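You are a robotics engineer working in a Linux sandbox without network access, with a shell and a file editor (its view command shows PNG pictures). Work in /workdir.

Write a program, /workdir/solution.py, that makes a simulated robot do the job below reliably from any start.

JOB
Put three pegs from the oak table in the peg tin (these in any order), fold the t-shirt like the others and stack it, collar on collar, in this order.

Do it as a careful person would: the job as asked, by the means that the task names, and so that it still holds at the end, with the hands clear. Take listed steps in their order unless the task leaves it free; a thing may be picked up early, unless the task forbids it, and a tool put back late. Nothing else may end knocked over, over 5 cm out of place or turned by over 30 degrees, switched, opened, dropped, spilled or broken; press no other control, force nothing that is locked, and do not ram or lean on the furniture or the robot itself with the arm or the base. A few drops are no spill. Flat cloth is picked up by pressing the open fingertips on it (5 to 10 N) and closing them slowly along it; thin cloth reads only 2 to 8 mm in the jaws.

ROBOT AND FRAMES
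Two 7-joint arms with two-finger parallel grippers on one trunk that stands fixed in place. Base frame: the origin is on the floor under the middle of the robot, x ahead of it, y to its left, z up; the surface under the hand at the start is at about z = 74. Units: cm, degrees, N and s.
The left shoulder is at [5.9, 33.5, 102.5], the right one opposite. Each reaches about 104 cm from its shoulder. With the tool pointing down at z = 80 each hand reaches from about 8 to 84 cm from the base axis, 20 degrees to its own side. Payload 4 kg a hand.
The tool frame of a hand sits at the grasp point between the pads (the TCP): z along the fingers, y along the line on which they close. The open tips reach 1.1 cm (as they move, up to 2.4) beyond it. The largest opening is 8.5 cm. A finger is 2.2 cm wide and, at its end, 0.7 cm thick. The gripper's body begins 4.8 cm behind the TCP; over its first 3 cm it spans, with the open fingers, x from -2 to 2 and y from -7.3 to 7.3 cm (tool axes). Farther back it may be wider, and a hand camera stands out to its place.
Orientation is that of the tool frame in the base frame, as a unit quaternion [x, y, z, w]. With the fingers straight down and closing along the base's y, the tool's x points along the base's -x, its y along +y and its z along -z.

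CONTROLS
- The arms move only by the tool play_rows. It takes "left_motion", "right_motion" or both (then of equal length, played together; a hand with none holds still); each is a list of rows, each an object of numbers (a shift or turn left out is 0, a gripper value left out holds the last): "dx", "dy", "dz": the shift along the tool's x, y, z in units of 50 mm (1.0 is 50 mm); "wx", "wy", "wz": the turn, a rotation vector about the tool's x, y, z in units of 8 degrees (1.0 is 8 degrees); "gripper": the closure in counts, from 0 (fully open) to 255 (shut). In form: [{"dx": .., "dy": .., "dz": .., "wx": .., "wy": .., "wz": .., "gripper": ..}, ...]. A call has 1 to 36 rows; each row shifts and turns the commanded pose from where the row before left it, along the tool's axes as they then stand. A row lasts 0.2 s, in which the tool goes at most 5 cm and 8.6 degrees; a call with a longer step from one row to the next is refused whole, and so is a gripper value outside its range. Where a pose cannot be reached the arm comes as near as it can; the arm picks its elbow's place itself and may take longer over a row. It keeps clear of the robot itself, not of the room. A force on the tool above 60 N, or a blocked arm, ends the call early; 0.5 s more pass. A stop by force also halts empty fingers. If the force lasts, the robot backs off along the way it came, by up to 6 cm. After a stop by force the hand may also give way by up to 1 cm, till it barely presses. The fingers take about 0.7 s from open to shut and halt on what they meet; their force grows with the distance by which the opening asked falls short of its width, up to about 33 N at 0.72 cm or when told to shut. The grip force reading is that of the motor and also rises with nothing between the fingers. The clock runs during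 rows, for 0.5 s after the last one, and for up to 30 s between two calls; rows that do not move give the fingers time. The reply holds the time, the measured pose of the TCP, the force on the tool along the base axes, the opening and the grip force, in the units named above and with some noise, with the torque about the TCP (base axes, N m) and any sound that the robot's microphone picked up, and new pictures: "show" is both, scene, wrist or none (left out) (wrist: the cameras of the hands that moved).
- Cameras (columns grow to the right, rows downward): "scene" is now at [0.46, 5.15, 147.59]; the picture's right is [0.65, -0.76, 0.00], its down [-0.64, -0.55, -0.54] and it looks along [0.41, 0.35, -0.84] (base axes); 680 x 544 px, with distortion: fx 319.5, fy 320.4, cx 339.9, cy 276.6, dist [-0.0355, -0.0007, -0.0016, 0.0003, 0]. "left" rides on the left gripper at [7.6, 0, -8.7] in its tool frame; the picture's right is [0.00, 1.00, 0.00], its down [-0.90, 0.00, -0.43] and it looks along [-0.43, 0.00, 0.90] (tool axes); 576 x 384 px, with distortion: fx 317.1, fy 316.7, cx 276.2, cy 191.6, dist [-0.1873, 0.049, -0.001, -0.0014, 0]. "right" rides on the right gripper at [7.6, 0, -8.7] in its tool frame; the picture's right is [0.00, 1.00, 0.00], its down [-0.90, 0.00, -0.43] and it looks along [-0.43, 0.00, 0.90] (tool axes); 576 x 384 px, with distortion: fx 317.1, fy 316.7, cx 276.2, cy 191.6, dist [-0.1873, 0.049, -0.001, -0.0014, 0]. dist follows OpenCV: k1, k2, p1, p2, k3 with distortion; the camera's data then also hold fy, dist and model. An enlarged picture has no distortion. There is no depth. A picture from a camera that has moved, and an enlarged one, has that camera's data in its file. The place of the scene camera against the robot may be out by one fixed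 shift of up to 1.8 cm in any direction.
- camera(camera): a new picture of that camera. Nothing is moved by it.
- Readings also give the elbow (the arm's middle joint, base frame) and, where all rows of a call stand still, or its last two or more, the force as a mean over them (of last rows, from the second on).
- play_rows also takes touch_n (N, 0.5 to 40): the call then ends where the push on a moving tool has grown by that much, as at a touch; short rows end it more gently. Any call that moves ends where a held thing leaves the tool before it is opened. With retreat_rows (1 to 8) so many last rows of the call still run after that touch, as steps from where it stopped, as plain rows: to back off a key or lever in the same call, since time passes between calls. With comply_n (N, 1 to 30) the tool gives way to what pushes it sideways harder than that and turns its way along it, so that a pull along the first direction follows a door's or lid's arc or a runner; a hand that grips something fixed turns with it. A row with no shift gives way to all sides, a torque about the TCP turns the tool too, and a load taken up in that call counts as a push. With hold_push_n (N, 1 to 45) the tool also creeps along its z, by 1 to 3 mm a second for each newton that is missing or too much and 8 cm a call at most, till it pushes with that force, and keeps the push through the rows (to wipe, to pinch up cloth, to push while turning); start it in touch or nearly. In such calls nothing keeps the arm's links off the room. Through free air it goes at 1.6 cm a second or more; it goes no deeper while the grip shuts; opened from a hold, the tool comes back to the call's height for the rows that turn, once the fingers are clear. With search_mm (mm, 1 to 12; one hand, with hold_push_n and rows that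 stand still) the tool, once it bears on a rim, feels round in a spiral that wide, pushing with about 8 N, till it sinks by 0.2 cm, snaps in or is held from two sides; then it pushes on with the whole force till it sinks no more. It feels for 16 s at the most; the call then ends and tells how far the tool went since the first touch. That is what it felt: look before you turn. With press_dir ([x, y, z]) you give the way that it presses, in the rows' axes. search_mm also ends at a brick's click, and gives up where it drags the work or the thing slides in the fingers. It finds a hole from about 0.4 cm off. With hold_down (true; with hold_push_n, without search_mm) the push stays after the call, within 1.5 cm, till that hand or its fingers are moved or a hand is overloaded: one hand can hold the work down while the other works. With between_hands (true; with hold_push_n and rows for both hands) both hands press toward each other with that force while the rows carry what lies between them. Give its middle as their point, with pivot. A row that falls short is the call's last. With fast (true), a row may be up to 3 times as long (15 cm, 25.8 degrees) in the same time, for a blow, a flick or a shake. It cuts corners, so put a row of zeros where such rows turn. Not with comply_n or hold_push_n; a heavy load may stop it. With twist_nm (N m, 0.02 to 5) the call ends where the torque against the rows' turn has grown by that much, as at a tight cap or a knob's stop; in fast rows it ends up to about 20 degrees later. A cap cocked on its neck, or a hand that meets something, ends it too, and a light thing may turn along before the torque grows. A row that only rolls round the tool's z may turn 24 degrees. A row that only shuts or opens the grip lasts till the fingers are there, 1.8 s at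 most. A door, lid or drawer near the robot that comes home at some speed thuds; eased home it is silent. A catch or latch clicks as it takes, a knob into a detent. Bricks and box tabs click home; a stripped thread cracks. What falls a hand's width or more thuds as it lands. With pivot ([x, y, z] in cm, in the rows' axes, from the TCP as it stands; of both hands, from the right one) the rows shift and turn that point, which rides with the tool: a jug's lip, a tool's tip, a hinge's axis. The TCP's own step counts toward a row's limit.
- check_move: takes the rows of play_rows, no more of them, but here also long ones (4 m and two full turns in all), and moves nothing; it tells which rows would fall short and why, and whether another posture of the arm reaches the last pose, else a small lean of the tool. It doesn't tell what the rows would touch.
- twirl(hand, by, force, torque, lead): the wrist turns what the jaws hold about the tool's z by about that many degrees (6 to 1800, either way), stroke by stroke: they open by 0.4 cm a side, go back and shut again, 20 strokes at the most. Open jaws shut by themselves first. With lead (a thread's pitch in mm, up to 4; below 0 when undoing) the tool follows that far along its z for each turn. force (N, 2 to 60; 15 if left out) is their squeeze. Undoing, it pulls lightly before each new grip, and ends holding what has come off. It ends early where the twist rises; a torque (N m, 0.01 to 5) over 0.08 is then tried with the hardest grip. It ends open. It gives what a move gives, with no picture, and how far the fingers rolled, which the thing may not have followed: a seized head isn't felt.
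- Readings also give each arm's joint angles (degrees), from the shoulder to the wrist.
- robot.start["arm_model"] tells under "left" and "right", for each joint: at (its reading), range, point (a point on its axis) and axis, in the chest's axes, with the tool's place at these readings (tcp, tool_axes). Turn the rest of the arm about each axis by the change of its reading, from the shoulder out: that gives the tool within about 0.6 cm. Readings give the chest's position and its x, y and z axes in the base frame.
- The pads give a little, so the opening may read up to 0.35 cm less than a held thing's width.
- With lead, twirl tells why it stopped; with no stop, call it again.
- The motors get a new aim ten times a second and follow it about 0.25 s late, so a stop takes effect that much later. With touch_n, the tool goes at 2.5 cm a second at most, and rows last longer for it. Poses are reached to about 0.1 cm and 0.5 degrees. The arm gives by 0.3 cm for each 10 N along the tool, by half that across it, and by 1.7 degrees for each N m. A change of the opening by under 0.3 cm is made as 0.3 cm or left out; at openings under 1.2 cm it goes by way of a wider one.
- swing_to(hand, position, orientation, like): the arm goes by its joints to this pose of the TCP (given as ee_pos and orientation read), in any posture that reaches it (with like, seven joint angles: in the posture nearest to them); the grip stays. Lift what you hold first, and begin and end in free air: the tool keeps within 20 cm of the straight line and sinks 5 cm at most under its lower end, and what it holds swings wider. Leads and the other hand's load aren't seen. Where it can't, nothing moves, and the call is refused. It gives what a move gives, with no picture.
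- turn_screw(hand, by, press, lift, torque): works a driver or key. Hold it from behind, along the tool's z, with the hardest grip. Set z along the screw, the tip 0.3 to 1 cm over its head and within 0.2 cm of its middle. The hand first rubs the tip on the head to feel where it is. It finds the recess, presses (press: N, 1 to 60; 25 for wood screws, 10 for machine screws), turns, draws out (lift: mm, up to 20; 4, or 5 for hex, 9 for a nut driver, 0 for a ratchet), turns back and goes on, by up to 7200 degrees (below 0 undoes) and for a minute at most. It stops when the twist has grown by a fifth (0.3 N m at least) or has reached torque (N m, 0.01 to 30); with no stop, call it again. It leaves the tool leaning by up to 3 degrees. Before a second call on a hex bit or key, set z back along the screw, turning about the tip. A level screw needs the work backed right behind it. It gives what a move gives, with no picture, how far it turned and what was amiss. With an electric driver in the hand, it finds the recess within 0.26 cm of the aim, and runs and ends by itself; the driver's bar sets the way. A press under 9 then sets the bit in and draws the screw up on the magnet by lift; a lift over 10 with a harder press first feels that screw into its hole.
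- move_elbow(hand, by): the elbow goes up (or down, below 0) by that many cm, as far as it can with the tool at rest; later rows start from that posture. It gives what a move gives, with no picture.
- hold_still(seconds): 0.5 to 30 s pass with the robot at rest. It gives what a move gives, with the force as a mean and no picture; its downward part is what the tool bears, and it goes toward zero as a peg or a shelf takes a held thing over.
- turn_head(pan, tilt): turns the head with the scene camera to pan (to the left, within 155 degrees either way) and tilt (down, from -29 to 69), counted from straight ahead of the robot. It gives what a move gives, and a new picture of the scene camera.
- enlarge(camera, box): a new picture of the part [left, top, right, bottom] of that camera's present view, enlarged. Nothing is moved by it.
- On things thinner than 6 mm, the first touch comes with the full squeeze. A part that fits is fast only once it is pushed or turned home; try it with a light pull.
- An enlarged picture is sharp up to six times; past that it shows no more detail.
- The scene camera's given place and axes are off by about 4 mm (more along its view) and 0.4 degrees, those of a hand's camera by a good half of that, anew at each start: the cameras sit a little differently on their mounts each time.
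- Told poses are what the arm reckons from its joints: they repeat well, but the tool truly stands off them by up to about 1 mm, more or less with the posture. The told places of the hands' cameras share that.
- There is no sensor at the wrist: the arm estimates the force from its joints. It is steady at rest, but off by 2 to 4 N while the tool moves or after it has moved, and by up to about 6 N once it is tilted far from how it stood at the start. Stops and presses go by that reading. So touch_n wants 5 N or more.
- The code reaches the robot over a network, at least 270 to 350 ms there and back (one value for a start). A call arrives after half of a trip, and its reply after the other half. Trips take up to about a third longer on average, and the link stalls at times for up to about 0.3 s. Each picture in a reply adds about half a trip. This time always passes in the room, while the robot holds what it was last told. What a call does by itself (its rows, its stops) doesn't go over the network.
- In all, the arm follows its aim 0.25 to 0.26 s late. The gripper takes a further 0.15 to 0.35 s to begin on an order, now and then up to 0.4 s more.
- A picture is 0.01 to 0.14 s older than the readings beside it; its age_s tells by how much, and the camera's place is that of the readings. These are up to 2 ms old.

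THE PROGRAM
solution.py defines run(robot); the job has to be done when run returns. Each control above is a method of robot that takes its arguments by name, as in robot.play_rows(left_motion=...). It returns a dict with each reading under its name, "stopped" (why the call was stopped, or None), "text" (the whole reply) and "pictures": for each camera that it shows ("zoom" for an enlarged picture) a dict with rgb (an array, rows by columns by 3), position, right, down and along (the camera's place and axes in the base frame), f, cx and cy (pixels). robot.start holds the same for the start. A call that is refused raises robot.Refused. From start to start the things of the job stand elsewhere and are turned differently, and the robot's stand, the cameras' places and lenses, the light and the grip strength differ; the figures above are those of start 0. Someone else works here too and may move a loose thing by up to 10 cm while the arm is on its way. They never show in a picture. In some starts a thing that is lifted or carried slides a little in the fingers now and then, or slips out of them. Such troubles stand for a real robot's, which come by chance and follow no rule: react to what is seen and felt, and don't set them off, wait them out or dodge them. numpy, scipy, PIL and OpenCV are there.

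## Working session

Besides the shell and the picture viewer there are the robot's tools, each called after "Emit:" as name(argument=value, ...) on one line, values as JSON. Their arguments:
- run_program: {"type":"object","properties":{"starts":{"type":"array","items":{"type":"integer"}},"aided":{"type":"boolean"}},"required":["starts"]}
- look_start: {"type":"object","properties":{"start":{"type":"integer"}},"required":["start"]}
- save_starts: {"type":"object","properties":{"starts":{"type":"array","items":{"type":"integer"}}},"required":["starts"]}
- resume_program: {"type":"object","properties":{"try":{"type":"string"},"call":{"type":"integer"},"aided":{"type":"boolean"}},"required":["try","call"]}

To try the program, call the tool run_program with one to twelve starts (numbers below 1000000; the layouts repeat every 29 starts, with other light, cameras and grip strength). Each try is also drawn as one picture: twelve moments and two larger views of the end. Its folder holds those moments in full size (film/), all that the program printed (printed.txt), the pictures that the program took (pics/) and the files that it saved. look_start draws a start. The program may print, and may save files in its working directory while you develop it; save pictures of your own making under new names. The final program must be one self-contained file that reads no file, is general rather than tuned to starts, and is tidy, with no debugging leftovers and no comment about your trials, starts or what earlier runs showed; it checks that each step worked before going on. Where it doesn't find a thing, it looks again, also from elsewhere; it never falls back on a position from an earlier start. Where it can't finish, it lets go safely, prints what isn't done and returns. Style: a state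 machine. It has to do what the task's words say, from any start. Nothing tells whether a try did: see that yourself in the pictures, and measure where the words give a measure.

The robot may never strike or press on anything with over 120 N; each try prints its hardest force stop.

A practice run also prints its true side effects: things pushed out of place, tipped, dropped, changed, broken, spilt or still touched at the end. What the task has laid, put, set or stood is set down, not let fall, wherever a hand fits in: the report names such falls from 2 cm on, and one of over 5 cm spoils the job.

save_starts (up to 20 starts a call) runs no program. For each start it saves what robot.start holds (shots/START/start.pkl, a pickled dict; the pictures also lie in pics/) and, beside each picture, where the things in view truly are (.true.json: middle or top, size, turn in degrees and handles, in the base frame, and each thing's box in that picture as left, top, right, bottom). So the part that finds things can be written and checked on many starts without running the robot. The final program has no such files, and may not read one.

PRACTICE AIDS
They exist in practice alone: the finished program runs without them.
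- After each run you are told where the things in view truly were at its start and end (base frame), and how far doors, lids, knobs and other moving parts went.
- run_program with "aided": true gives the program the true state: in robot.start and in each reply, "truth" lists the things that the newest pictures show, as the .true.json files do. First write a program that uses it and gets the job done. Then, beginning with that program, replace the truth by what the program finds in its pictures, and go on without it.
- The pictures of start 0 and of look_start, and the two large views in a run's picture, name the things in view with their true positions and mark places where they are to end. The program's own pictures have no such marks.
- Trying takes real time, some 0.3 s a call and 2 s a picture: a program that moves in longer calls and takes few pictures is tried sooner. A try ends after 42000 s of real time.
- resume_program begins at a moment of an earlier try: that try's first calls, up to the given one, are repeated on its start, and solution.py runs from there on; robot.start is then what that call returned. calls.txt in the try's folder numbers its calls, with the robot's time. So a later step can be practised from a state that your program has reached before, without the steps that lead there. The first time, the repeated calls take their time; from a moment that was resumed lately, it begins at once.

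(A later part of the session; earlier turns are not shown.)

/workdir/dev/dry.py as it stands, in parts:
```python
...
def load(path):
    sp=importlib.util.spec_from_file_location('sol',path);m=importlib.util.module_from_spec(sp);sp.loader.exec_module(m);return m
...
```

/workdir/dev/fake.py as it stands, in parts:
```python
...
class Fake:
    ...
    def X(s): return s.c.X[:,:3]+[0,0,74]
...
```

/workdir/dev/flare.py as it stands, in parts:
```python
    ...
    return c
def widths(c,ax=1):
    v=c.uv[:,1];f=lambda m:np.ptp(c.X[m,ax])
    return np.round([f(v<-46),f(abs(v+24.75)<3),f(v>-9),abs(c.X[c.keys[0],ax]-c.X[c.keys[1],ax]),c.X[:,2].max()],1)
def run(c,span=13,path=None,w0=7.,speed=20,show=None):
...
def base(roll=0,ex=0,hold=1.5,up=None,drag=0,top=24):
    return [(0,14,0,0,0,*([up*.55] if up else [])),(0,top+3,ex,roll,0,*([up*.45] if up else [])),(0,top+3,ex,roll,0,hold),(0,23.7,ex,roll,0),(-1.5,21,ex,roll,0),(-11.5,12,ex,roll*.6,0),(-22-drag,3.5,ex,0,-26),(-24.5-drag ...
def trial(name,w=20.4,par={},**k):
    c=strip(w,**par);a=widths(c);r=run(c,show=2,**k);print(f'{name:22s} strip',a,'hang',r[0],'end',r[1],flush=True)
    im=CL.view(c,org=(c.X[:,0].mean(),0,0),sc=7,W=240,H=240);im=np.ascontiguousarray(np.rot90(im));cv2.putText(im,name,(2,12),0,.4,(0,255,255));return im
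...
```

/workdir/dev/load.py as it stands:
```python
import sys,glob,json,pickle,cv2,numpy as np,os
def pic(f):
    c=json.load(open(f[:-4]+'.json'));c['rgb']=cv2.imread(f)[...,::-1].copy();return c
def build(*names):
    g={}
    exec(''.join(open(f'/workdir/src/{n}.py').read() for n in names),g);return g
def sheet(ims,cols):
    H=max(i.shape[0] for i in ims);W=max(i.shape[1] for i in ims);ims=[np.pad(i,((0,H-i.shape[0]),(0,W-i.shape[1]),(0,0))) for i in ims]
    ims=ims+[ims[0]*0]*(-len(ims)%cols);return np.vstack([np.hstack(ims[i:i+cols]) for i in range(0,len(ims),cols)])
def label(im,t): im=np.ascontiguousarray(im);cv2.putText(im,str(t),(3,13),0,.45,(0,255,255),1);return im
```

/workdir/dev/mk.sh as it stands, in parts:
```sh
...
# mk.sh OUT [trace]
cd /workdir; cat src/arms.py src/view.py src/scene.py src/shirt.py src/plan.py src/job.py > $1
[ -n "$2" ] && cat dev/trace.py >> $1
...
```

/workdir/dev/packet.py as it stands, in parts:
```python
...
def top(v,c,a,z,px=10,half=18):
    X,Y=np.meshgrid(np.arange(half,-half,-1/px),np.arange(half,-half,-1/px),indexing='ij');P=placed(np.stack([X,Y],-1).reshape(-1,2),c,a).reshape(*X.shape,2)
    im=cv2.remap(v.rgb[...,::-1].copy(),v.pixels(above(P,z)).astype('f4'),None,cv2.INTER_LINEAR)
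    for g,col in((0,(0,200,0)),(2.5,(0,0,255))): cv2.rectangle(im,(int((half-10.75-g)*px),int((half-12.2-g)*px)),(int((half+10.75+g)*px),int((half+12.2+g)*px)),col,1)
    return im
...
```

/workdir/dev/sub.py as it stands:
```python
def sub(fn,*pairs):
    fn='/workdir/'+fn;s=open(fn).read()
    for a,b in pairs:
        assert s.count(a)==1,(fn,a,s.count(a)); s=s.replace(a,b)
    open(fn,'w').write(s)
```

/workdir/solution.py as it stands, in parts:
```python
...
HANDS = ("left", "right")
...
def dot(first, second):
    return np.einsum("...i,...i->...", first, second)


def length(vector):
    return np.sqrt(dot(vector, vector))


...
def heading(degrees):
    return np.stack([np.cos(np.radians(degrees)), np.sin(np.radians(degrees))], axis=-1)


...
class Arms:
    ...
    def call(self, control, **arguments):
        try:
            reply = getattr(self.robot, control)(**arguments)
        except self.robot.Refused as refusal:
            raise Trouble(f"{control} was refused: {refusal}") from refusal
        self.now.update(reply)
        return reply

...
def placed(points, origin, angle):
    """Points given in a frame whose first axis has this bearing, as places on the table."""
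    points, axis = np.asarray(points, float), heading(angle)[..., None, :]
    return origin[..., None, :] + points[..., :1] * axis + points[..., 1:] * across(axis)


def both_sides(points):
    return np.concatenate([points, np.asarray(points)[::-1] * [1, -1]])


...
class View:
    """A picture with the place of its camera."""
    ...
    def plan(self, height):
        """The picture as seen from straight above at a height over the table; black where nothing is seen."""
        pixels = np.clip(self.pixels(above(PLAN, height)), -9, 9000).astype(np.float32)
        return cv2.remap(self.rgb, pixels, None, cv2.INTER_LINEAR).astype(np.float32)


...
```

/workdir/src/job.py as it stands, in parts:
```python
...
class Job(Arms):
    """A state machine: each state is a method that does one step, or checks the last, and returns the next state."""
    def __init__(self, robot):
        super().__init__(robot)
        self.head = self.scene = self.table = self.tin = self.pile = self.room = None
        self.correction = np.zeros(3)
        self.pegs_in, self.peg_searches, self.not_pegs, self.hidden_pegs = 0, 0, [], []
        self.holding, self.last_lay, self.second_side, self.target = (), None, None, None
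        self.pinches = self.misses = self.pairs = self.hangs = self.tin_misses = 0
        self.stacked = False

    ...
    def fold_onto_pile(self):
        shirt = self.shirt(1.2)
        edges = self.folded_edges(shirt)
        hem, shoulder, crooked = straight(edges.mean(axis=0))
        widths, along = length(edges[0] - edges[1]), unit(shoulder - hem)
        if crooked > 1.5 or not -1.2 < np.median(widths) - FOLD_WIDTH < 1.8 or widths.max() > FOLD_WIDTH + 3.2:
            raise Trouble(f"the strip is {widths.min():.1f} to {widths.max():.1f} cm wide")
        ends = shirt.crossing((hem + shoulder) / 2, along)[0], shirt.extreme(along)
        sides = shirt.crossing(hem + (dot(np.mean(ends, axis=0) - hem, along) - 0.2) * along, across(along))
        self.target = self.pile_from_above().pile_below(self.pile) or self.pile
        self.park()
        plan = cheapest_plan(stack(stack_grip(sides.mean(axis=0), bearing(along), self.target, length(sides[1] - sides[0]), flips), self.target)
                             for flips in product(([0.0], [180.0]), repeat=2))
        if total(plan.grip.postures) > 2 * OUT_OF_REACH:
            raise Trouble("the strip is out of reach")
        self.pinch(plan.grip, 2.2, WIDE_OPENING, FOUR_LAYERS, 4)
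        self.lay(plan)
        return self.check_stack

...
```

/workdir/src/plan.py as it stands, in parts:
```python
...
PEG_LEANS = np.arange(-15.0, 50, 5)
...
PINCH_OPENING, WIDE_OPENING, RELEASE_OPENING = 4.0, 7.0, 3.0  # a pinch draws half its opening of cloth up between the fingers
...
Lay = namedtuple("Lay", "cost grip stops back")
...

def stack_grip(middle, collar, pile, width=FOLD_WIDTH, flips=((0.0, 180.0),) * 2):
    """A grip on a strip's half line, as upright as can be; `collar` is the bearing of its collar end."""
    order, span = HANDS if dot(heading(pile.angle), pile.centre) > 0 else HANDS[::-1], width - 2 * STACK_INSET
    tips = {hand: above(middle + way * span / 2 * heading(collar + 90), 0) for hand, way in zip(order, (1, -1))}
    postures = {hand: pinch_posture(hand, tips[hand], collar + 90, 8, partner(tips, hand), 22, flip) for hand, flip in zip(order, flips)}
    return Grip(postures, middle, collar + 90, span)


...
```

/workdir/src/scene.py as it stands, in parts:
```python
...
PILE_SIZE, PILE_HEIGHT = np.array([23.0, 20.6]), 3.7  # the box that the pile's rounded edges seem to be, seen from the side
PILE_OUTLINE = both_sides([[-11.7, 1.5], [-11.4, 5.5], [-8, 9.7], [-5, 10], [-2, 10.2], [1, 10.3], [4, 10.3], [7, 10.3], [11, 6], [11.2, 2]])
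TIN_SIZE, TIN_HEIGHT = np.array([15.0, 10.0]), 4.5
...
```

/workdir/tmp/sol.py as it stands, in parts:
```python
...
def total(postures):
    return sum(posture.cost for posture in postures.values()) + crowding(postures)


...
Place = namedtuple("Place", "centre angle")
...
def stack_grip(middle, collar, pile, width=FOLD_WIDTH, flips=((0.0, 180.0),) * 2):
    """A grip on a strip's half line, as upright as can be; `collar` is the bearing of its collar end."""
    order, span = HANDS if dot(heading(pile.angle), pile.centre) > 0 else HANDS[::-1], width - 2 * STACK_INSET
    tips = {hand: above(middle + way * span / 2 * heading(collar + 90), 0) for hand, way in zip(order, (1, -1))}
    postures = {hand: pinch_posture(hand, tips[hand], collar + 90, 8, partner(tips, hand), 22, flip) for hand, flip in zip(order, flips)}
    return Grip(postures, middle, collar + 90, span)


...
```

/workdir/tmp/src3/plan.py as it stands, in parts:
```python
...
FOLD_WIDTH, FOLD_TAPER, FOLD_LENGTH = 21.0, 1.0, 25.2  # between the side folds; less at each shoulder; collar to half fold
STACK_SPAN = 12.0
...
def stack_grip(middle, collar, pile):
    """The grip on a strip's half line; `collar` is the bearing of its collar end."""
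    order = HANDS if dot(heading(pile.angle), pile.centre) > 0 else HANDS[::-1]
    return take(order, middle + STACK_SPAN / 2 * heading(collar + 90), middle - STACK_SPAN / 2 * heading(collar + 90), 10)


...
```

```bash
cd /workdir; export OMP_NUM_THREADS=1 OPENBLAS_NUM_THREADS=1; for d in 013_start36 013_start43 013_start32 016_start51 016_start39 016_start30; do echo $d; grep -B2 -A1 "== fold_onto_pile" runs/$d/log.txt | tail -4 | cut -c1-90; done; grep -n "" runs/016_start51/calls.txt | sed -n 100,116p | cut -c1-100; grep -h "real=" runs/010_start7/log.txt runs/011_start19/log.txt | cut -c1-70 | sed -n '1,6p;$p'
python - <<'E'
import sys;sys.path.insert(0,'dev')
from replay import *
pile=Place(np.array([60.,-20]),5.)
for span in (13,10.5,9):
    print('span',span)
    for m in ([48,22],[58,22],[55,5],[62,28],[45,10]):
        r=[]
        for a in (-90,-60,-30,0,30,60,90):
            g=stack_grip(np.array(m,float),float(a),pile,span+2*STACK_INSET);r.append(f"{total(g.postures):4.1f}({'/'.join(f'{np.degrees(np.arccos(-p.pointing[2])):2.0f}' for p in g.postures.values())})")
        print(m,*r)
E
```

```text
013_start36
== lay ('cost', 0.6, 'end', [[54.8, 25.0], -73.8, 1], 'back', -163.8)
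#116 play_rows18 [] t=340.3 real=3130 l:[50.4, 45.6, 83.1] ln24 j3=-15 F[-0.1, -0.2, -1.1]
== fold_onto_pile
#117 play_rows4 ['fast'] t=342.1 real=3133 l:[50.4, 45.6, 89.0] ln16 j3=-41 F[0.1, 0.2, -0
013_start43
== lay ('cost', 0.5, 'end', [[53.3, 0.0], 19.3, 1], 'back', 109.3)
#134 play_rows19 [] t=382.3 real=3342 l:[72.0, 6.9, 82.9] ln16 j3=-8 F[-2.1, 0.4, -0.1] o3
== fold_onto_pile
#135 play_rows3 ['fast'] t=384.5 real=3345 l:[72.0, 6.8, 89.0] ln24 j3=-15 F[-1.4, 2.1, -1
013_start32
== lay ('cost', 0.7, 'end', [[53.1, 26.0], 17.1, 1], 'back', -72.9)
#139 play_rows18 [] t=422.4 real=3666 l:[72.5, 33.6, 83.1] ln23 j3=-34 F[-0.9, 0.8, -0.2] 
== fold_onto_pile
#140 play_rows2 ['fast'] t=424.7 real=3670 l:[72.5, 33.6, 88.9] ln16 j3=-21 F[-2.1, 0.8, 0
016_start51
== lay ('cost', 0.8, 'end', [[57.4, 14.3], 3.0, 1], 'back', 93.0)
#105 play_rows19 [] t=303.3 real=3967 l:[77.9, 15.0, 82.7] ln24 j3=-24 F[0.4, -0.2, -0.9] 
== fold_onto_pile
#106 play_rows2 ['fast'] t=304.6 real=3970 l:[77.8, 15.0, 89.1] ln32 j3=-31 F[1.7, -0.9, -
016_start39
== lay ('cost', 0.5, 'end', [[57.8, 24.5], -84.1, 1], 'back', -174.1)
#116 play_rows18 [] t=346.9 real=4658 l:[56.6, 45.6, 82.9] ln16 j3=14 F[-0.1, 3.2, 2.0] o2
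== fold_onto_pile
#117 play_rows3 ['fast'] t=348.6 real=4662 l:[56.6, 45.5, 89.1] ln16 j3=31 F[1.6, 2.0, -0.
016_start30
== lay ('cost', 0.9, 'end', [[60.0, 0.5], 18.7, 1], 'back', 108.7)
#129 play_rows18 [] t=368.5 real=4908 l:[78.1, 7.0, 82.7] ln32 j3=3 F[-1.3, 0.1, 0.4] o3.0
== fold_onto_pile
#130 play_rows3 ['fast'] t=370.0 real=4911 l:[78.1, 6.9, 89.0] ln32 j3=-12 F[-2.0, -1.0, -
100:100 290.0 s play_rows
101:101 292.6 s play_rows
102:102 294.0 s play_rows
103:103 295.0 s play_rows
104:104 297.8 s play_rows
105:105 303.3 s play_rows
106:106 304.6 s play_rows
107:107 309.1 s play_rows
108:108 312.2 s swing_to
109:109 312.5 s enlarge
110:110 318.1 s play_rows
111:111 318.5 s camera
112:112 320.0 s play_rows
113:113 324.0 s play_rows
114:114 329.3 s play_rows
115:115 331.7 s play_rows
116:116 333.5 s play_rows
span 13
[48, 22]  0.8( 7/ 7)  1.3( 7/ 7)  1.8( 7/24)  1.0( 7/ 7)  1.0( 7/ 7)  2.9( 7/ 7)  9.3( 7/ 0)
[58, 22]  5.1( 7/ 7)  1.9( 7/ 7)  1.7( 7/24)  1.3( 7/ 7)  2.8( 7/15) 19.3( 7/ 0) 30.0( 7/ 0)
[55, 5]  1.8( 7/ 7)  1.9( 7/24)  1.4( 7/ 7)  0.8( 7/ 7)  1.1( 7/ 7)  2.3(24/ 7)  6.0( 7/ 0)
[62, 28]  3.3( 7/22)  1.8( 7/24)  1.7( 7/24)  2.3( 7/24) 10.8( 7/42) 37.2( 7/ 0) 45.2(24/ 0)
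[45, 10]  0.7( 7/ 7)  1.6( 7/ 7)  2.0( 7/ 7)  0.9( 7/ 7)  1.1( 7/ 7)  4.2( 7/ 7)  1.3( 7/ 7)
span 10.5
[48, 22]  1.2( 7/ 7)  1.9( 7/ 7)  3.0( 7/ 7)  1.5( 7/ 7)  1.5( 7/ 7)  3.2( 7/ 7) 12.7( 7/ 0)
[58, 22]  1.7( 7/15)  2.4( 7/ 7)  2.3( 7/15)  1.5( 7/15)  3.0( 7/15) 20.5( 7/ 0) 34.8( 7/ 0)
[55, 5]  5.1( 7/ 7)  3.0( 7/ 7)  1.9( 7/ 7)  1.3( 7/ 7)  1.6( 7/ 7)  3.4(30/ 7)  7.2( 7/ 7)
[62, 28]  3.3( 7/22)  2.4( 7/30)  2.4( 7/30)  2.6( 7/22) 10.7( 7/42) 38.5( 7/ 0) 45.6(15/ 0)
[45, 10]  1.2( 7/ 7)  2.1( 7/ 7)  2.5( 7/ 7)  1.4( 7/ 7)  1.7( 7/ 7)  4.7( 7/ 7)  1.6( 7/ 7)
span 9
[48, 22]  1.8( 7/ 7)  2.5( 7/ 7)  3.7( 7/ 7)  2.1( 7/ 7)  2.1( 7/ 7)  3.7( 7/ 7) 12.0( 7/ 7)
[58, 22]  2.0( 7/15)  2.4( 7/15)  2.7( 7/15)  1.8( 7/15)  3.4( 7/15) 20.2( 7/ 7) 32.7( 7/ 7)
[55, 5]  6.7( 7/ 7)  3.6( 7/ 7)  2.5( 7/ 7)  1.9( 7/ 7)  2.2( 7/ 7)  3.9(30/ 7)  8.8( 7/ 7)
[62, 28]  3.6( 7/22)  3.2( 7/15)  3.1( 7/30)  3.0( 7/22) 10.8( 7/42) 38.0( 7/ 7) 49.3(15/ 7)
[45, 10]  1.8( 7/ 7)  2.7( 7/ 7)  3.1( 7/ 7)  2.0( 7/ 7)  2.3( 7/ 7)  4.7(15/ 7)  2.2( 7/ 7)grep: runs/010_start7/log.txt: No such file or directory
grep: runs/011_start19/log.txt: No such file or directory
```

```bash
cd /workdir; export OMP_NUM_THREADS=1 OPENBLAS_NUM_THREADS=1; python - <<'E'
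import sys;sys.path.insert(0,'dev')
from sub import sub
sub('src/scene.py',("PILE_OUTLINE = both_sides([[-11.7, 1.5], [-11.4, 5.5], [-8, 9.7], [-5, 10], [-2, 10.2], [1, 10.3], [4, 10.3], [7, 10.3], [11, 6], [11.2, 2]])",
"""PILE_OUTLINE = np.array([[-11.4, 3], [-11, 7], [-9, 9.8], [-6, 10], [-2, 10.2], [2, 10.3], [6, 10.5], [8, 10.5], [11.2, 7], [11.1, 0], [10.6, -7],
                         [8, -10.1], [6, -10.2], [2, -10.3], [-2, -10.2], [-6, -9.8], [-9, -9.3], [-11.3, -7], [-11.7, -3]])  # seen from above"""))
sub('src/plan.py',("STACK_INSET = 3.3  # from the strip's edges to the pinches that take the side flaps with them","STACK_SPAN = 10.5  # between the pinches on the strip's half line; its hanging ends become about twice as wide"),
("def stack_grip(middle, collar, pile, width=FOLD_WIDTH, flips","def stack_grip(middle, collar, pile, flips"),
("""    order, span = HANDS if dot(heading(pile.angle), pile.centre) > 0 else HANDS[::-1], width - 2 * STACK_INSET
""","""    order = HANDS if dot(heading(pile.angle), pile.centre) > 0 else HANDS[::-1]
"""),("way * span / 2 * heading(collar + 90)","way * STACK_SPAN / 2 * heading(collar + 90)"),("collar + 90, span)","collar + 90, STACK_SPAN)"))
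sub('src/job.py',("self.target, length(sides[1] - sides[0]), flips)","self.target, flips)"))
import pickle
s=pickle.load(open('runs/013_start36/st121.pkl','rb'));print(s['job'])
E
cat > dev/from_strip.py <<'E'

def _restore(self):
    self.table,self.correction,self.tin,self.pile=np.array(_S['table']),np.array(_S['correction']),Place(np.array(_S['tin'][0]),_S['tin'][1]),Place(np.array(_S['pile'][0]),_S['pile'][1])
    self.head=self.call('camera',camera='scene')['pictures']['scene'];self.pegs_in=3;self.pinches=13-1
    self.last_lay=Lay(0,None,[(np.array(_S['middle']),_S['angle'],1)],_S['back'])
    return self.fold_onto_pile
Job.survey=_restore
E
python - <<'E'
import pickle,numpy as np
j=pickle.load(open('/workdir/runs/013_start36/st121.pkl','rb'))['job']
f=lambda x:np.round(x,2).tolist()
open('/workdir/dev/state36.py','w').write('\n_S='+repr(dict(table=f(j['table']),correction=f(j['correction']),tin=[f(x) for x in j['tin']],pile=[f(x) for x in j['pile']],middle=[54.8,25.0],angle=-73.8,back=-163.8))+'\n')
E
cat dev/state36.py; python dev/t_below.py runs/013_start{36,43,32} | cut -c1-170 | grep -v None
cat > dev/packet2.py <<'E'
"""packet2.py RUNS: the last picture of the packet, in the true pile's frame, with the true corners."""
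from load import *
globals().update(build('arms','view'))
from packet import top
ims=[]
for d in sys.argv[1:]:
    last=None
    for f in sorted(glob.glob(d+'/st*.pkl')):
        s=pickle.load(open(f,'rb'));k,p=list(s['pictures'].items())[0]
        if k in HANDS and p['position'][2]>112: last=s,p
    s,p=last;T=[t for t in s['truth'] if t['name']=='folded white t-shirt'];W=[t for t in s['truth'] if t['name']=='white t-shirt'][0]
    t=max(T,key=lambda t:t['centre'][2]);c,a=np.array(t['centre'][:2]),t['yaw']+90.
    rel=lambda q:placed(np.array(q)[...,:2].reshape(-1,2)-c,np.zeros(2),-a).round(1).tolist()
    print(d[5:],'corners',rel(W['corners']),'own',rel(W['own_corners']),'neck',rel(W['neck']),'top',W['top_z'])
    ims.append(label(top(View(p),c,a,5.0,px=11),d[5:]))
cv2.imwrite('tmp/a.png',sheet(ims,min(3,len(ims))))
E
dev/mk.sh solution.py 1; cat dev/state36.py dev/from_strip.py >> solution.py; python -c "import ast;ast.parse(open('solution.py').read())"; sed -n 114,118p runs/013_start36/calls.txt
cat > tmp/fl2.py <<'E'
import sys;sys.path.insert(0,'/workdir/dev')
from flare import *
V=[]
for sp in (10.5,):
  for w in (20.4,19.5):
    V+=[(f'w{w} s{sp}',dict(path=base(),span=sp,w=w)),(f'w{w} s{sp} roll15',dict(path=base(15),span=sp,w=w)),(f'w{w} s{sp} roll40',dict(path=base(40),span=sp,w=w)),(f'w{w} s{sp} roll40 taut1',dict(path=base(40,1.),span=sp,w=w)),(f'w{w} s{sp} roll40 drag6',dict(path=base(40,drag=6),span=sp,w=w)),(f'w{w} s9',dict(path=base(),span=9,w=w))]
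cv2.imwrite('/workdir/tmp/b.png',sheet([trial(n,**k) for n,k in V],6))
E
nohup python tmp/fl2.py > tmp/fl2.txt 2>&1 &
```

```text
{'table': array([57.75,  1.25]), 'tin': (array([ 29.70053731, -28.45679681]), np.float64(86.38126729672771)), 'pile': (array([ 52.85511746, -21.16869658]), np.float64(5.441106964819994)), 'correction': array([ 0.28099489, -0.04230009, -1.40756836])}

_S={'table': [57.75, 1.25], 'correction': [0.28, -0.04, -1.41], 'tin': [[29.7, -28.46], 86.38], 'pile': [[52.86, -21.17], 5.44], 'middle': [54.8, 25.0], 'angle': -73.8, 'back': -163.8}
runs/013_start36/st121.pkl right [ 43. -24. 122.] head (array([0.7, 0. ]), np.float64(3.4)) wrist (array([-0. ,  0.1]), np.float64(0.0)) overhang [[-1.3, -0.6], [-0.5, -0
runs/013_start43/st139.pkl right [ 50. -25. 122.] head (array([0.6, 0. ]), np.float64(4.1)) wrist (array([-0.1, -0.1]), np.float64(0.4)) overhang [[-1.5, -0.6], [-0.5, -0
runs/013_start32/st144.pkl right [ 61. -13. 122.] head (array([1.1, 0.4]), np.float64(1.5)) wrist (array([-0.,  0.]), np.float64(-0.4)) overhang [[-1.4, -0.6], [-0.5, -0.
114 333.2 s play_rows
115 335.8 s play_rows
116 340.3 s play_rows
117 342.1 s play_rows
118 347.1 s play_rows
```

Emit:
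resume_program(try="013_start36", call=116, aided=true)

```text
start 36: the program ran to its end; ended at 399 s after 21 calls; force stops 0; side effects: none; picture: runs/017_start36/film.png
truly, at the start (base frame, cm): peg middle [60.0, 40.7, 74.8], turned -8.0 degrees; dolly tin top [29.4, -28.5, 74.4], turned -95.0 degrees; peg middle [34.3, -0.2, 74.8], turned 50.0 degrees; peg middle [28.6, 14.9, 74.8], turned 61.0 degrees; white t-shirt middle [54.7, 10.3, 77.3], its own corners (two of the hem, then the upper outer ends) [[51.6, 11.1, 77.3], [54.5, 6.8, 74.1], [57.0, 16.4, 74.1], [59.6, -0.8, 74.1]], the middle of its top edge [59.9, 8.4, 74.1], 18% lying open; folded white t-shirt middle [52.2, -21.3, 77.1], turned -88.0 degrees; folded white t-shirt middle [53.1, -20.7, 75.0], turned -90.0 degrees; peg tin middle [29.4, -28.5, 76.2], turned -95.0 degrees
truly, at the end (base frame, cm): peg middle [31.8, -29.4, 75.2], turned -95.0 degrees; dolly tin top [29.1, -28.5, 74.4], turned -95.0 degrees; peg middle [26.2, -28.0, 75.2], turned 86.0 degrees; peg middle [29.0, -28.9, 75.2], turned -94.0 degrees; white t-shirt middle [51.4, -21.1, 79.6], its own corners (two of the hem, then the upper outer ends) [[63.8, -16.7, 79.6], [64.5, -30.1, 79.7], [56.0, -23.1, 79.1], [54.2, -21.1, 78.6]], the middle of its top edge [61.3, -21.7, 79.3], 26% lying open
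```

```bash
cd /workdir; export OMP_NUM_THREADS=1 OPENBLAS_NUM_THREADS=1; cat tmp/fl2.txt; cut -c1-220 runs/017_start36/log.txt | tail -28; python dev/packet2.py runs/013_start36 runs/017_start36
```

```text
w20.4 s10.5            strip [20.2 19.6 20.   7.2  2.6] hang [19.7 18.8 21.3 11.  30.8] end [20.6 19.1 22.  10.3  4.4]
w20.4 s10.5 roll15     strip [20.2 19.6 20.   7.2  2.6] hang [16.8 19.6 18.3  6.5 30.7] end [19.9 18.9 19.8  9.2  4.5]
w20.4 s10.5 roll40     strip [20.2 19.6 20.   7.2  2.6] hang [10.4 20.6 15.6  3.  30.2] end [13.9 19.2 20.8  5.3  4.2]
w20.4 s10.5 roll40 taut1 strip [20.2 19.6 20.   7.2  2.6] hang [10.  21.7 15.4  4.  30.1] end [14.3 19.3 21.7  6.7  4.4]
w20.4 s10.5 roll40 drag6 strip [20.2 19.6 20.   7.2  2.6] hang [10.4 20.6 15.6  3.  30.2] end [15.4 19.2 21.7  5.9  4.3]
w20.4 s9               strip [20.2 19.6 20.   7.2  2.6] hang [18.  19.1 20.4 10.4 30.6] end [21.7 20.1 20.6 12.   4.6]
w19.5 s10.5            strip [19.3 18.8 19.5  5.5  2.6] hang [19.4 18.9 20.4  9.1 30.6] end [19.9 19.5 20.7  9.4  4.5]
w19.5 s10.5 roll15     strip [19.3 18.8 19.5  5.5  2.6] hang [16.6 19.6 17.8  5.  30.6] end [17.8 19.4 19.8  4.7  5.1]
w19.5 s10.5 roll40     strip [19.3 18.8 19.5  5.5  2.6] hang [10.4 20.2 15.6  2.4 30.5] end [13.1 19.1 20.2  5.1  4.9]
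w19.5 s10.5 roll40 taut1 strip [19.3 18.8 19.5  5.5  2.6] hang [11.7 21.2 13.7  1.4 30.5] end [14.2 19.5 18.7  3.8  5.1]
w19.5 s10.5 roll40 drag6 strip [19.3 18.8 19.5  5.5  2.6] hang [10.4 20.2 15.6  2.4 30.5] end [14.8 19.1 20.5  6.6  4.8]
w19.5 s9               strip [19.3 18.8 19.5  5.5  2.6] hang [18.8 18.  19.9  8.5 30.5] end [20.  18.4 20.  12.3  4.4]
   TRUE [[44.8, 46.7, 74.2], [37.1, 42.6, 74.2], [50.1, 10.6, 75.1], [52.7, 9.7, 75.1]] [53.8, 0.0, 74.2] 0.54 76.6
   match[] -> [[[32.0, 41.7], 288.0], '.'] 0.5s
   widths [20.9, 21.4, 21.3, 21.2, 21.1, 21.1, 20.9, 20.5, 20.5, 20.4, 20.2, 20.2, 20.2, 20.4, 20.2] crooked 0.2 0.4
#5 play_rows12 ['fast'] t=352.4 real=2698 r:[40.6, -24.1, 109.1] ln24 j3=-18 F[0.8, 0.8, -1.5] o8.51 
#6 camera
   pile_below -> [[52.2, -21.2], 2.4] 0.0s
#7 play_rows1 ['fast'] t=354.7 real=2705 r:[40.5, -24.1, 109.0] ln16 j3=-21 F[-0.6, -0.9, 1.9] o8.51 
#8 play_rows11 ['fast'] t=358.6 real=2715 r:[20.2, -76.6, 103.9] ln16 j3=24 F[-2.8, -0.4, 0.1] o8.51 
== pinch ('l/r', [45.8, 21.2], 17.3, 10.5, 2.5)
#9 play_rows19 ['fast'] t=364.1 real=2730 l:[50.9, 22.7, 89.4] ln16 j3=-35 F[-0.2, 1.0, -1.5] o6.99 r:[40.7, 19.6, 89.0] ln39 j3=22 F[-0.5, 1.4, 0.2] o7.05 
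#10 play_rows3 [] t=366.3 real=2736 l:[51.2, 23.0, 76.3] ln7 j3=-26 F[-0.8, -0.6, -0.4] o6.99 r:[39.2, 19.3, 76.8] ln30 j3=14 F[-1.5, -1.1, 0.2] o7.05 
#11 play_rows5 [] t=368.1 real=2760 l:[50.8, 22.8, 73.7] ln7 j3=-24 F[0.3, 0.4, 4.1] o7.05 r:[40.9, 19.8, 74.3] ln30 j3=15 F[-2.3, -0.3, 5.5] o7.09 
#12 play_rows14 [] t=371.7 real=2871 l:[51.0, 22.8, 74.6] ln7 j3=-26 F[-0.6, 0.4, 7.7] o0.84 r:[40.7, 19.8, 75.0] ln30 j3=15 F[-1.4, -0.4, 7.6] o0.8 
== lay ('cost', 4.6, 'end', [[43.2, -21.6], 92.4, 5.5], 'back', 2.4)
#13 play_rows21 [] t=377.9 real=3071 l:[67.4, -15.3, 100.9] ln46 j3=-29 F[-0.4, -2.7, -2.0] o0.72 r:[68.1, -25.8, 101.0] ln39 j3=-77 F[0.6, 1.3, 0.5] o0.68 
#14 enlarge
   TRUE [[66.0, -18.5, 79.0], [68.6, -27.8, 77.9], [66.8, -22.6, 87.5], [64.7, -21.2, 89.4]] [67.1, -22.0, 82.7] 0.1 104.1
#15 play_rows16 [] t=383.1 real=3287 l:[42.8, -15.3, 87.9] ln16 j3=-7 F[-0.1, -0.5, -0.7] o3.04 r:[43.8, -29.1, 87.5] ln32 j3=-72 F[1.2, -0.6, -0.6] o3.0 
== check_stack
#16 play_rows3 ['fast'] t=384.5 real=3291 l:[42.7, -15.4, 89.0] ln39 j3=-27 F[-1.2, -0.6, -0.7] o3.04 r:[43.8, -29.1, 89.0] ln32 j3=-79 F[1.2, -1.1, 0.6] o3.0 
#17 play_rows18 ['fast'] t=389.7 real=3304 l:[20.0, 76.6, 103.9] ln16 j3=12 F[0.4, -0.9, 0.4] o3.04 r:[20.3, -76.8, 103.8] ln16 j3=-26 F[-1.2, -1.7, 0.9] o3.0 
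#18 play_rows12 ['fast'] t=393.1 real=3314 r:[40.6, -24.1, 109.0] ln24 j3=-44 F[-1.5, 0.5, 0.1] o8.51 
#19 camera
   overhangs -> [[0.9, 0.7], [-0.1, 0.5]] 0.0s
   tin [[29.7, -28.4], 86.8] pile [[52.5, -21.1], 4.5]
STACKED True
#20 play_rows1 ['fast'] t=394.7 real=3319 r:[40.7, -24.2, 109.0] ln16 j3=-57 F[0.0, -1.2, -0.3] o8.51 
#21 play_rows11 ['fast'] t=398.6 real=3329 r:[20.0, -76.6, 104.0] ln16 j3=-27 F[-1.7, -1.2, -0.2] o8.51 
013_start36 corners [[-11.7, 9.4], [-9.4, -10.0], [10.0, -11.2], [10.9, 11.5]] own [[11.0, 8.2], [11.5, -8.2], [5.7, -0.7], [4.8, 1.2]] neck [[11.3, 2.4]] top 81.8
017_start36 corners [[-10.8, -8.7], [12.0, -10.0], [12.2, 8.2], [-10.6, 10.7]] own [[11.8, 4.2], [12.0, -9.2], [3.7, -1.9], [2.0, 0.1]] neck [[9.1, -0.7]] top 82.4
```

View /workdir/tmp/a.png

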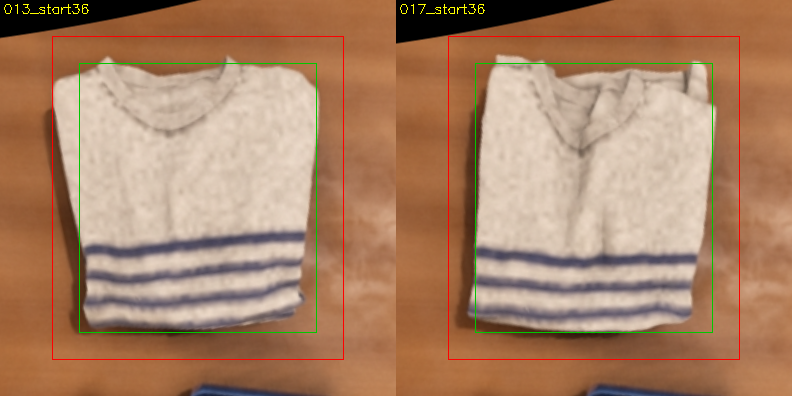

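```bash
cd /workdir; export OMP_NUM_THREADS=1 OPENBLAS_NUM_THREADS=1; python - <<'E'
import sys;sys.path.insert(0,'dev')
from sub import sub
sub('dev/flare.py',("c.X[:,2].max()],1)","c.X[:,2].max(),lost(c,-10),lost(c,-18),lost(c,-45)],1)"),("def widths(","""def lost(c,v):
    i,j=[np.argmin(np.linalg.norm(c.uv-[u,v],axis=1)+9*(c.side<=0)) for u in(-7,7)];return np.linalg.norm(c.uv[i]-c.uv[j])-np.linalg.norm(c.X[i,:2]-c.X[j,:2])
def widths("""),("strip',a,'hang',r[0],'end',r[1]","hang',*r[0][[0,2,5]],'| end hem/mid/collar',*r[1][:3],'gap',r[1][3],'top',r[1][4],'lost',*r[1][5:]"))
E
cat > tmp/fl2.py <<'E'
import sys;sys.path.insert(0,'/workdir/dev')
from flare import *
V=[]
for w,sp in ((20.6,13.3),(20.6,10.5),(18.5,12),(18.5,10.5)):
    V+=[(f'w{w} s{sp} roll{r} ex{e}',dict(path=base(r,e),span=sp,w=w)) for r,e in((0,0),(0,1.),(15,0),(15,1.),(30,0),(30,1.))]
cv2.imwrite('/workdir/tmp/a.png',sheet([trial(n,**k) for n,k in V],6))
E
python tmp/fl2.py
```

```text
w20.6 s13.3 roll0 ex0  hang 20.4 22.7 0.7 | end hem/mid/collar 22.9 20.1 23.3 gap 11.9 top 4.2 lost 0.5 0.7 0.4
w20.6 s13.3 roll0 ex1.0 hang 20.5 22.8 0.6 | end hem/mid/collar 21.2 20.1 23.6 gap 12.9 top 4.3 lost 0.2 0.7 1.0
w20.6 s13.3 roll15 ex0 hang 17.9 21.0 1.0 | end hem/mid/collar 20.9 19.8 22.7 gap 8.0 top 4.5 lost 0.3 0.7 0.4
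w20.6 s13.3 roll15 ex1.0 hang 17.2 20.9 1.4 | end hem/mid/collar 19.1 19.9 22.2 gap 9.6 top 4.8 lost 0.3 0.5 1.1
w20.6 s13.3 roll30 ex0 hang 14.2 18.4 2.8 | end hem/mid/collar 15.1 20.1 21.9 gap 3.8 top 4.1 lost 0.2 0.6 5.6
w20.6 s13.3 roll30 ex1.0 hang 13.5 19.2 2.5 | end hem/mid/collar 13.8 20.3 22.3 gap 4.9 top 4.0 lost 0.2 0.4 6.0
w20.6 s10.5 roll0 ex0  hang 20.4 21.6 0.8 | end hem/mid/collar 22.0 20.1 22.7 gap 13.2 top 4.2 lost 0.4 1.0 0.2
w20.6 s10.5 roll0 ex1.0 hang 20.2 21.9 0.7 | end hem/mid/collar 20.8 20.4 23.2 gap 11.5 top 4.0 lost 0.2 1.0 0.6
w20.6 s10.5 roll15 ex0 hang 17.6 19.0 2.1 | end hem/mid/collar 20.5 20.3 20.7 gap 8.6 top 4.1 lost 0.7 0.6 1.0
w20.6 s10.5 roll15 ex1.0 hang 17.0 18.5 2.8 | end hem/mid/collar 18.6 20.5 20.9 gap 8.2 top 4.7 lost 1.0 0.9 1.8
w20.6 s10.5 roll30 ex0 hang 13.6 14.6 5.5 | end hem/mid/collar 17.6 20.0 20.2 gap 6.9 top 4.6 lost 0.4 1.0 2.8
w20.6 s10.5 roll30 ex1.0 hang 13.7 14.4 5.6 | end hem/mid/collar 19.4 20.6 19.7 gap 9.8 top 4.6 lost 0.8 1.0 0.3
w18.5 s12 roll0 ex0    hang 19.6 21.5 0.4 | end hem/mid/collar 20.6 18.3 22.2 gap 11.4 top 4.2 lost 0.3 0.5 0.5
w18.5 s12 roll0 ex1.0  hang 19.8 21.7 0.5 | end hem/mid/collar 21.3 18.8 21.9 gap 13.6 top 4.5 lost 0.4 0.6 0.2
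w18.5 s12 roll15 ex0   hang 16.7 19.3 0.9 | end hem/mid/collar 18.6 18.4 21.0 gap 6.6 top 4.8 lost 0.4 0.4 0.6
w18.5 s12 roll15 ex1.0 hang 16.3 19.0 1.5 | end hem/mid/collar 18.7 18.5 21.3 gap 9.8 top 4.7 lost 0.5 0.6 1.6
w18.5 s12 roll30 ex0   hang 14.0 18.5 1.4 | end hem/mid/collar 17.4 18.2 20.6 gap 5.6 top 4.3 lost 0.5 0.6 0.6
w18.5 s12 roll30 ex1.0 hang 13.7 18.5 1.7 | end hem/mid/collar 16.5 18.7 20.9 gap 6.3 top 4.6 lost 0.6 0.6 1.7
w18.5 s10.5 roll0 ex0  hang 18.8 20.1 0.3 | end hem/mid/collar 19.8 18.2 20.0 gap 9.0 top 4.9 lost 0.2 0.4 0.4
w18.5 s10.5 roll0 ex1.0 hang 19.1 20.4 0.6 | end hem/mid/collar 20.0 18.3 20.0 gap 11.1 top 4.5 lost 0.5 0.7 0.5
w18.5 s10.5 roll15 ex0 hang 16.8 17.6 1.3 | end hem/mid/collar 18.3 18.1 18.9 gap 7.2 top 4.9 lost 0.6 0.4 1.0
w18.5 s10.5 roll15 ex1.0 hang 16.4 16.8 2.2 | end hem/mid/collar 17.5 18.3 19.1 gap 8.6 top 4.7 lost 0.7 0.7 1.9
w18.5 s10.5 roll30 ex0 hang 13.9 16.4 3.5 | end hem/mid/collar 15.3 17.9 20.5 gap 4.5 top 4.7 lost 0.3 0.6 3.9
w18.5 s10.5 roll30 ex1.0 hang 14.1 15.7 4.3 | end hem/mid/collar 16.1 18.2 21.2 gap 6.3 top 5.0 lost 0.5 0.9 3.1
```

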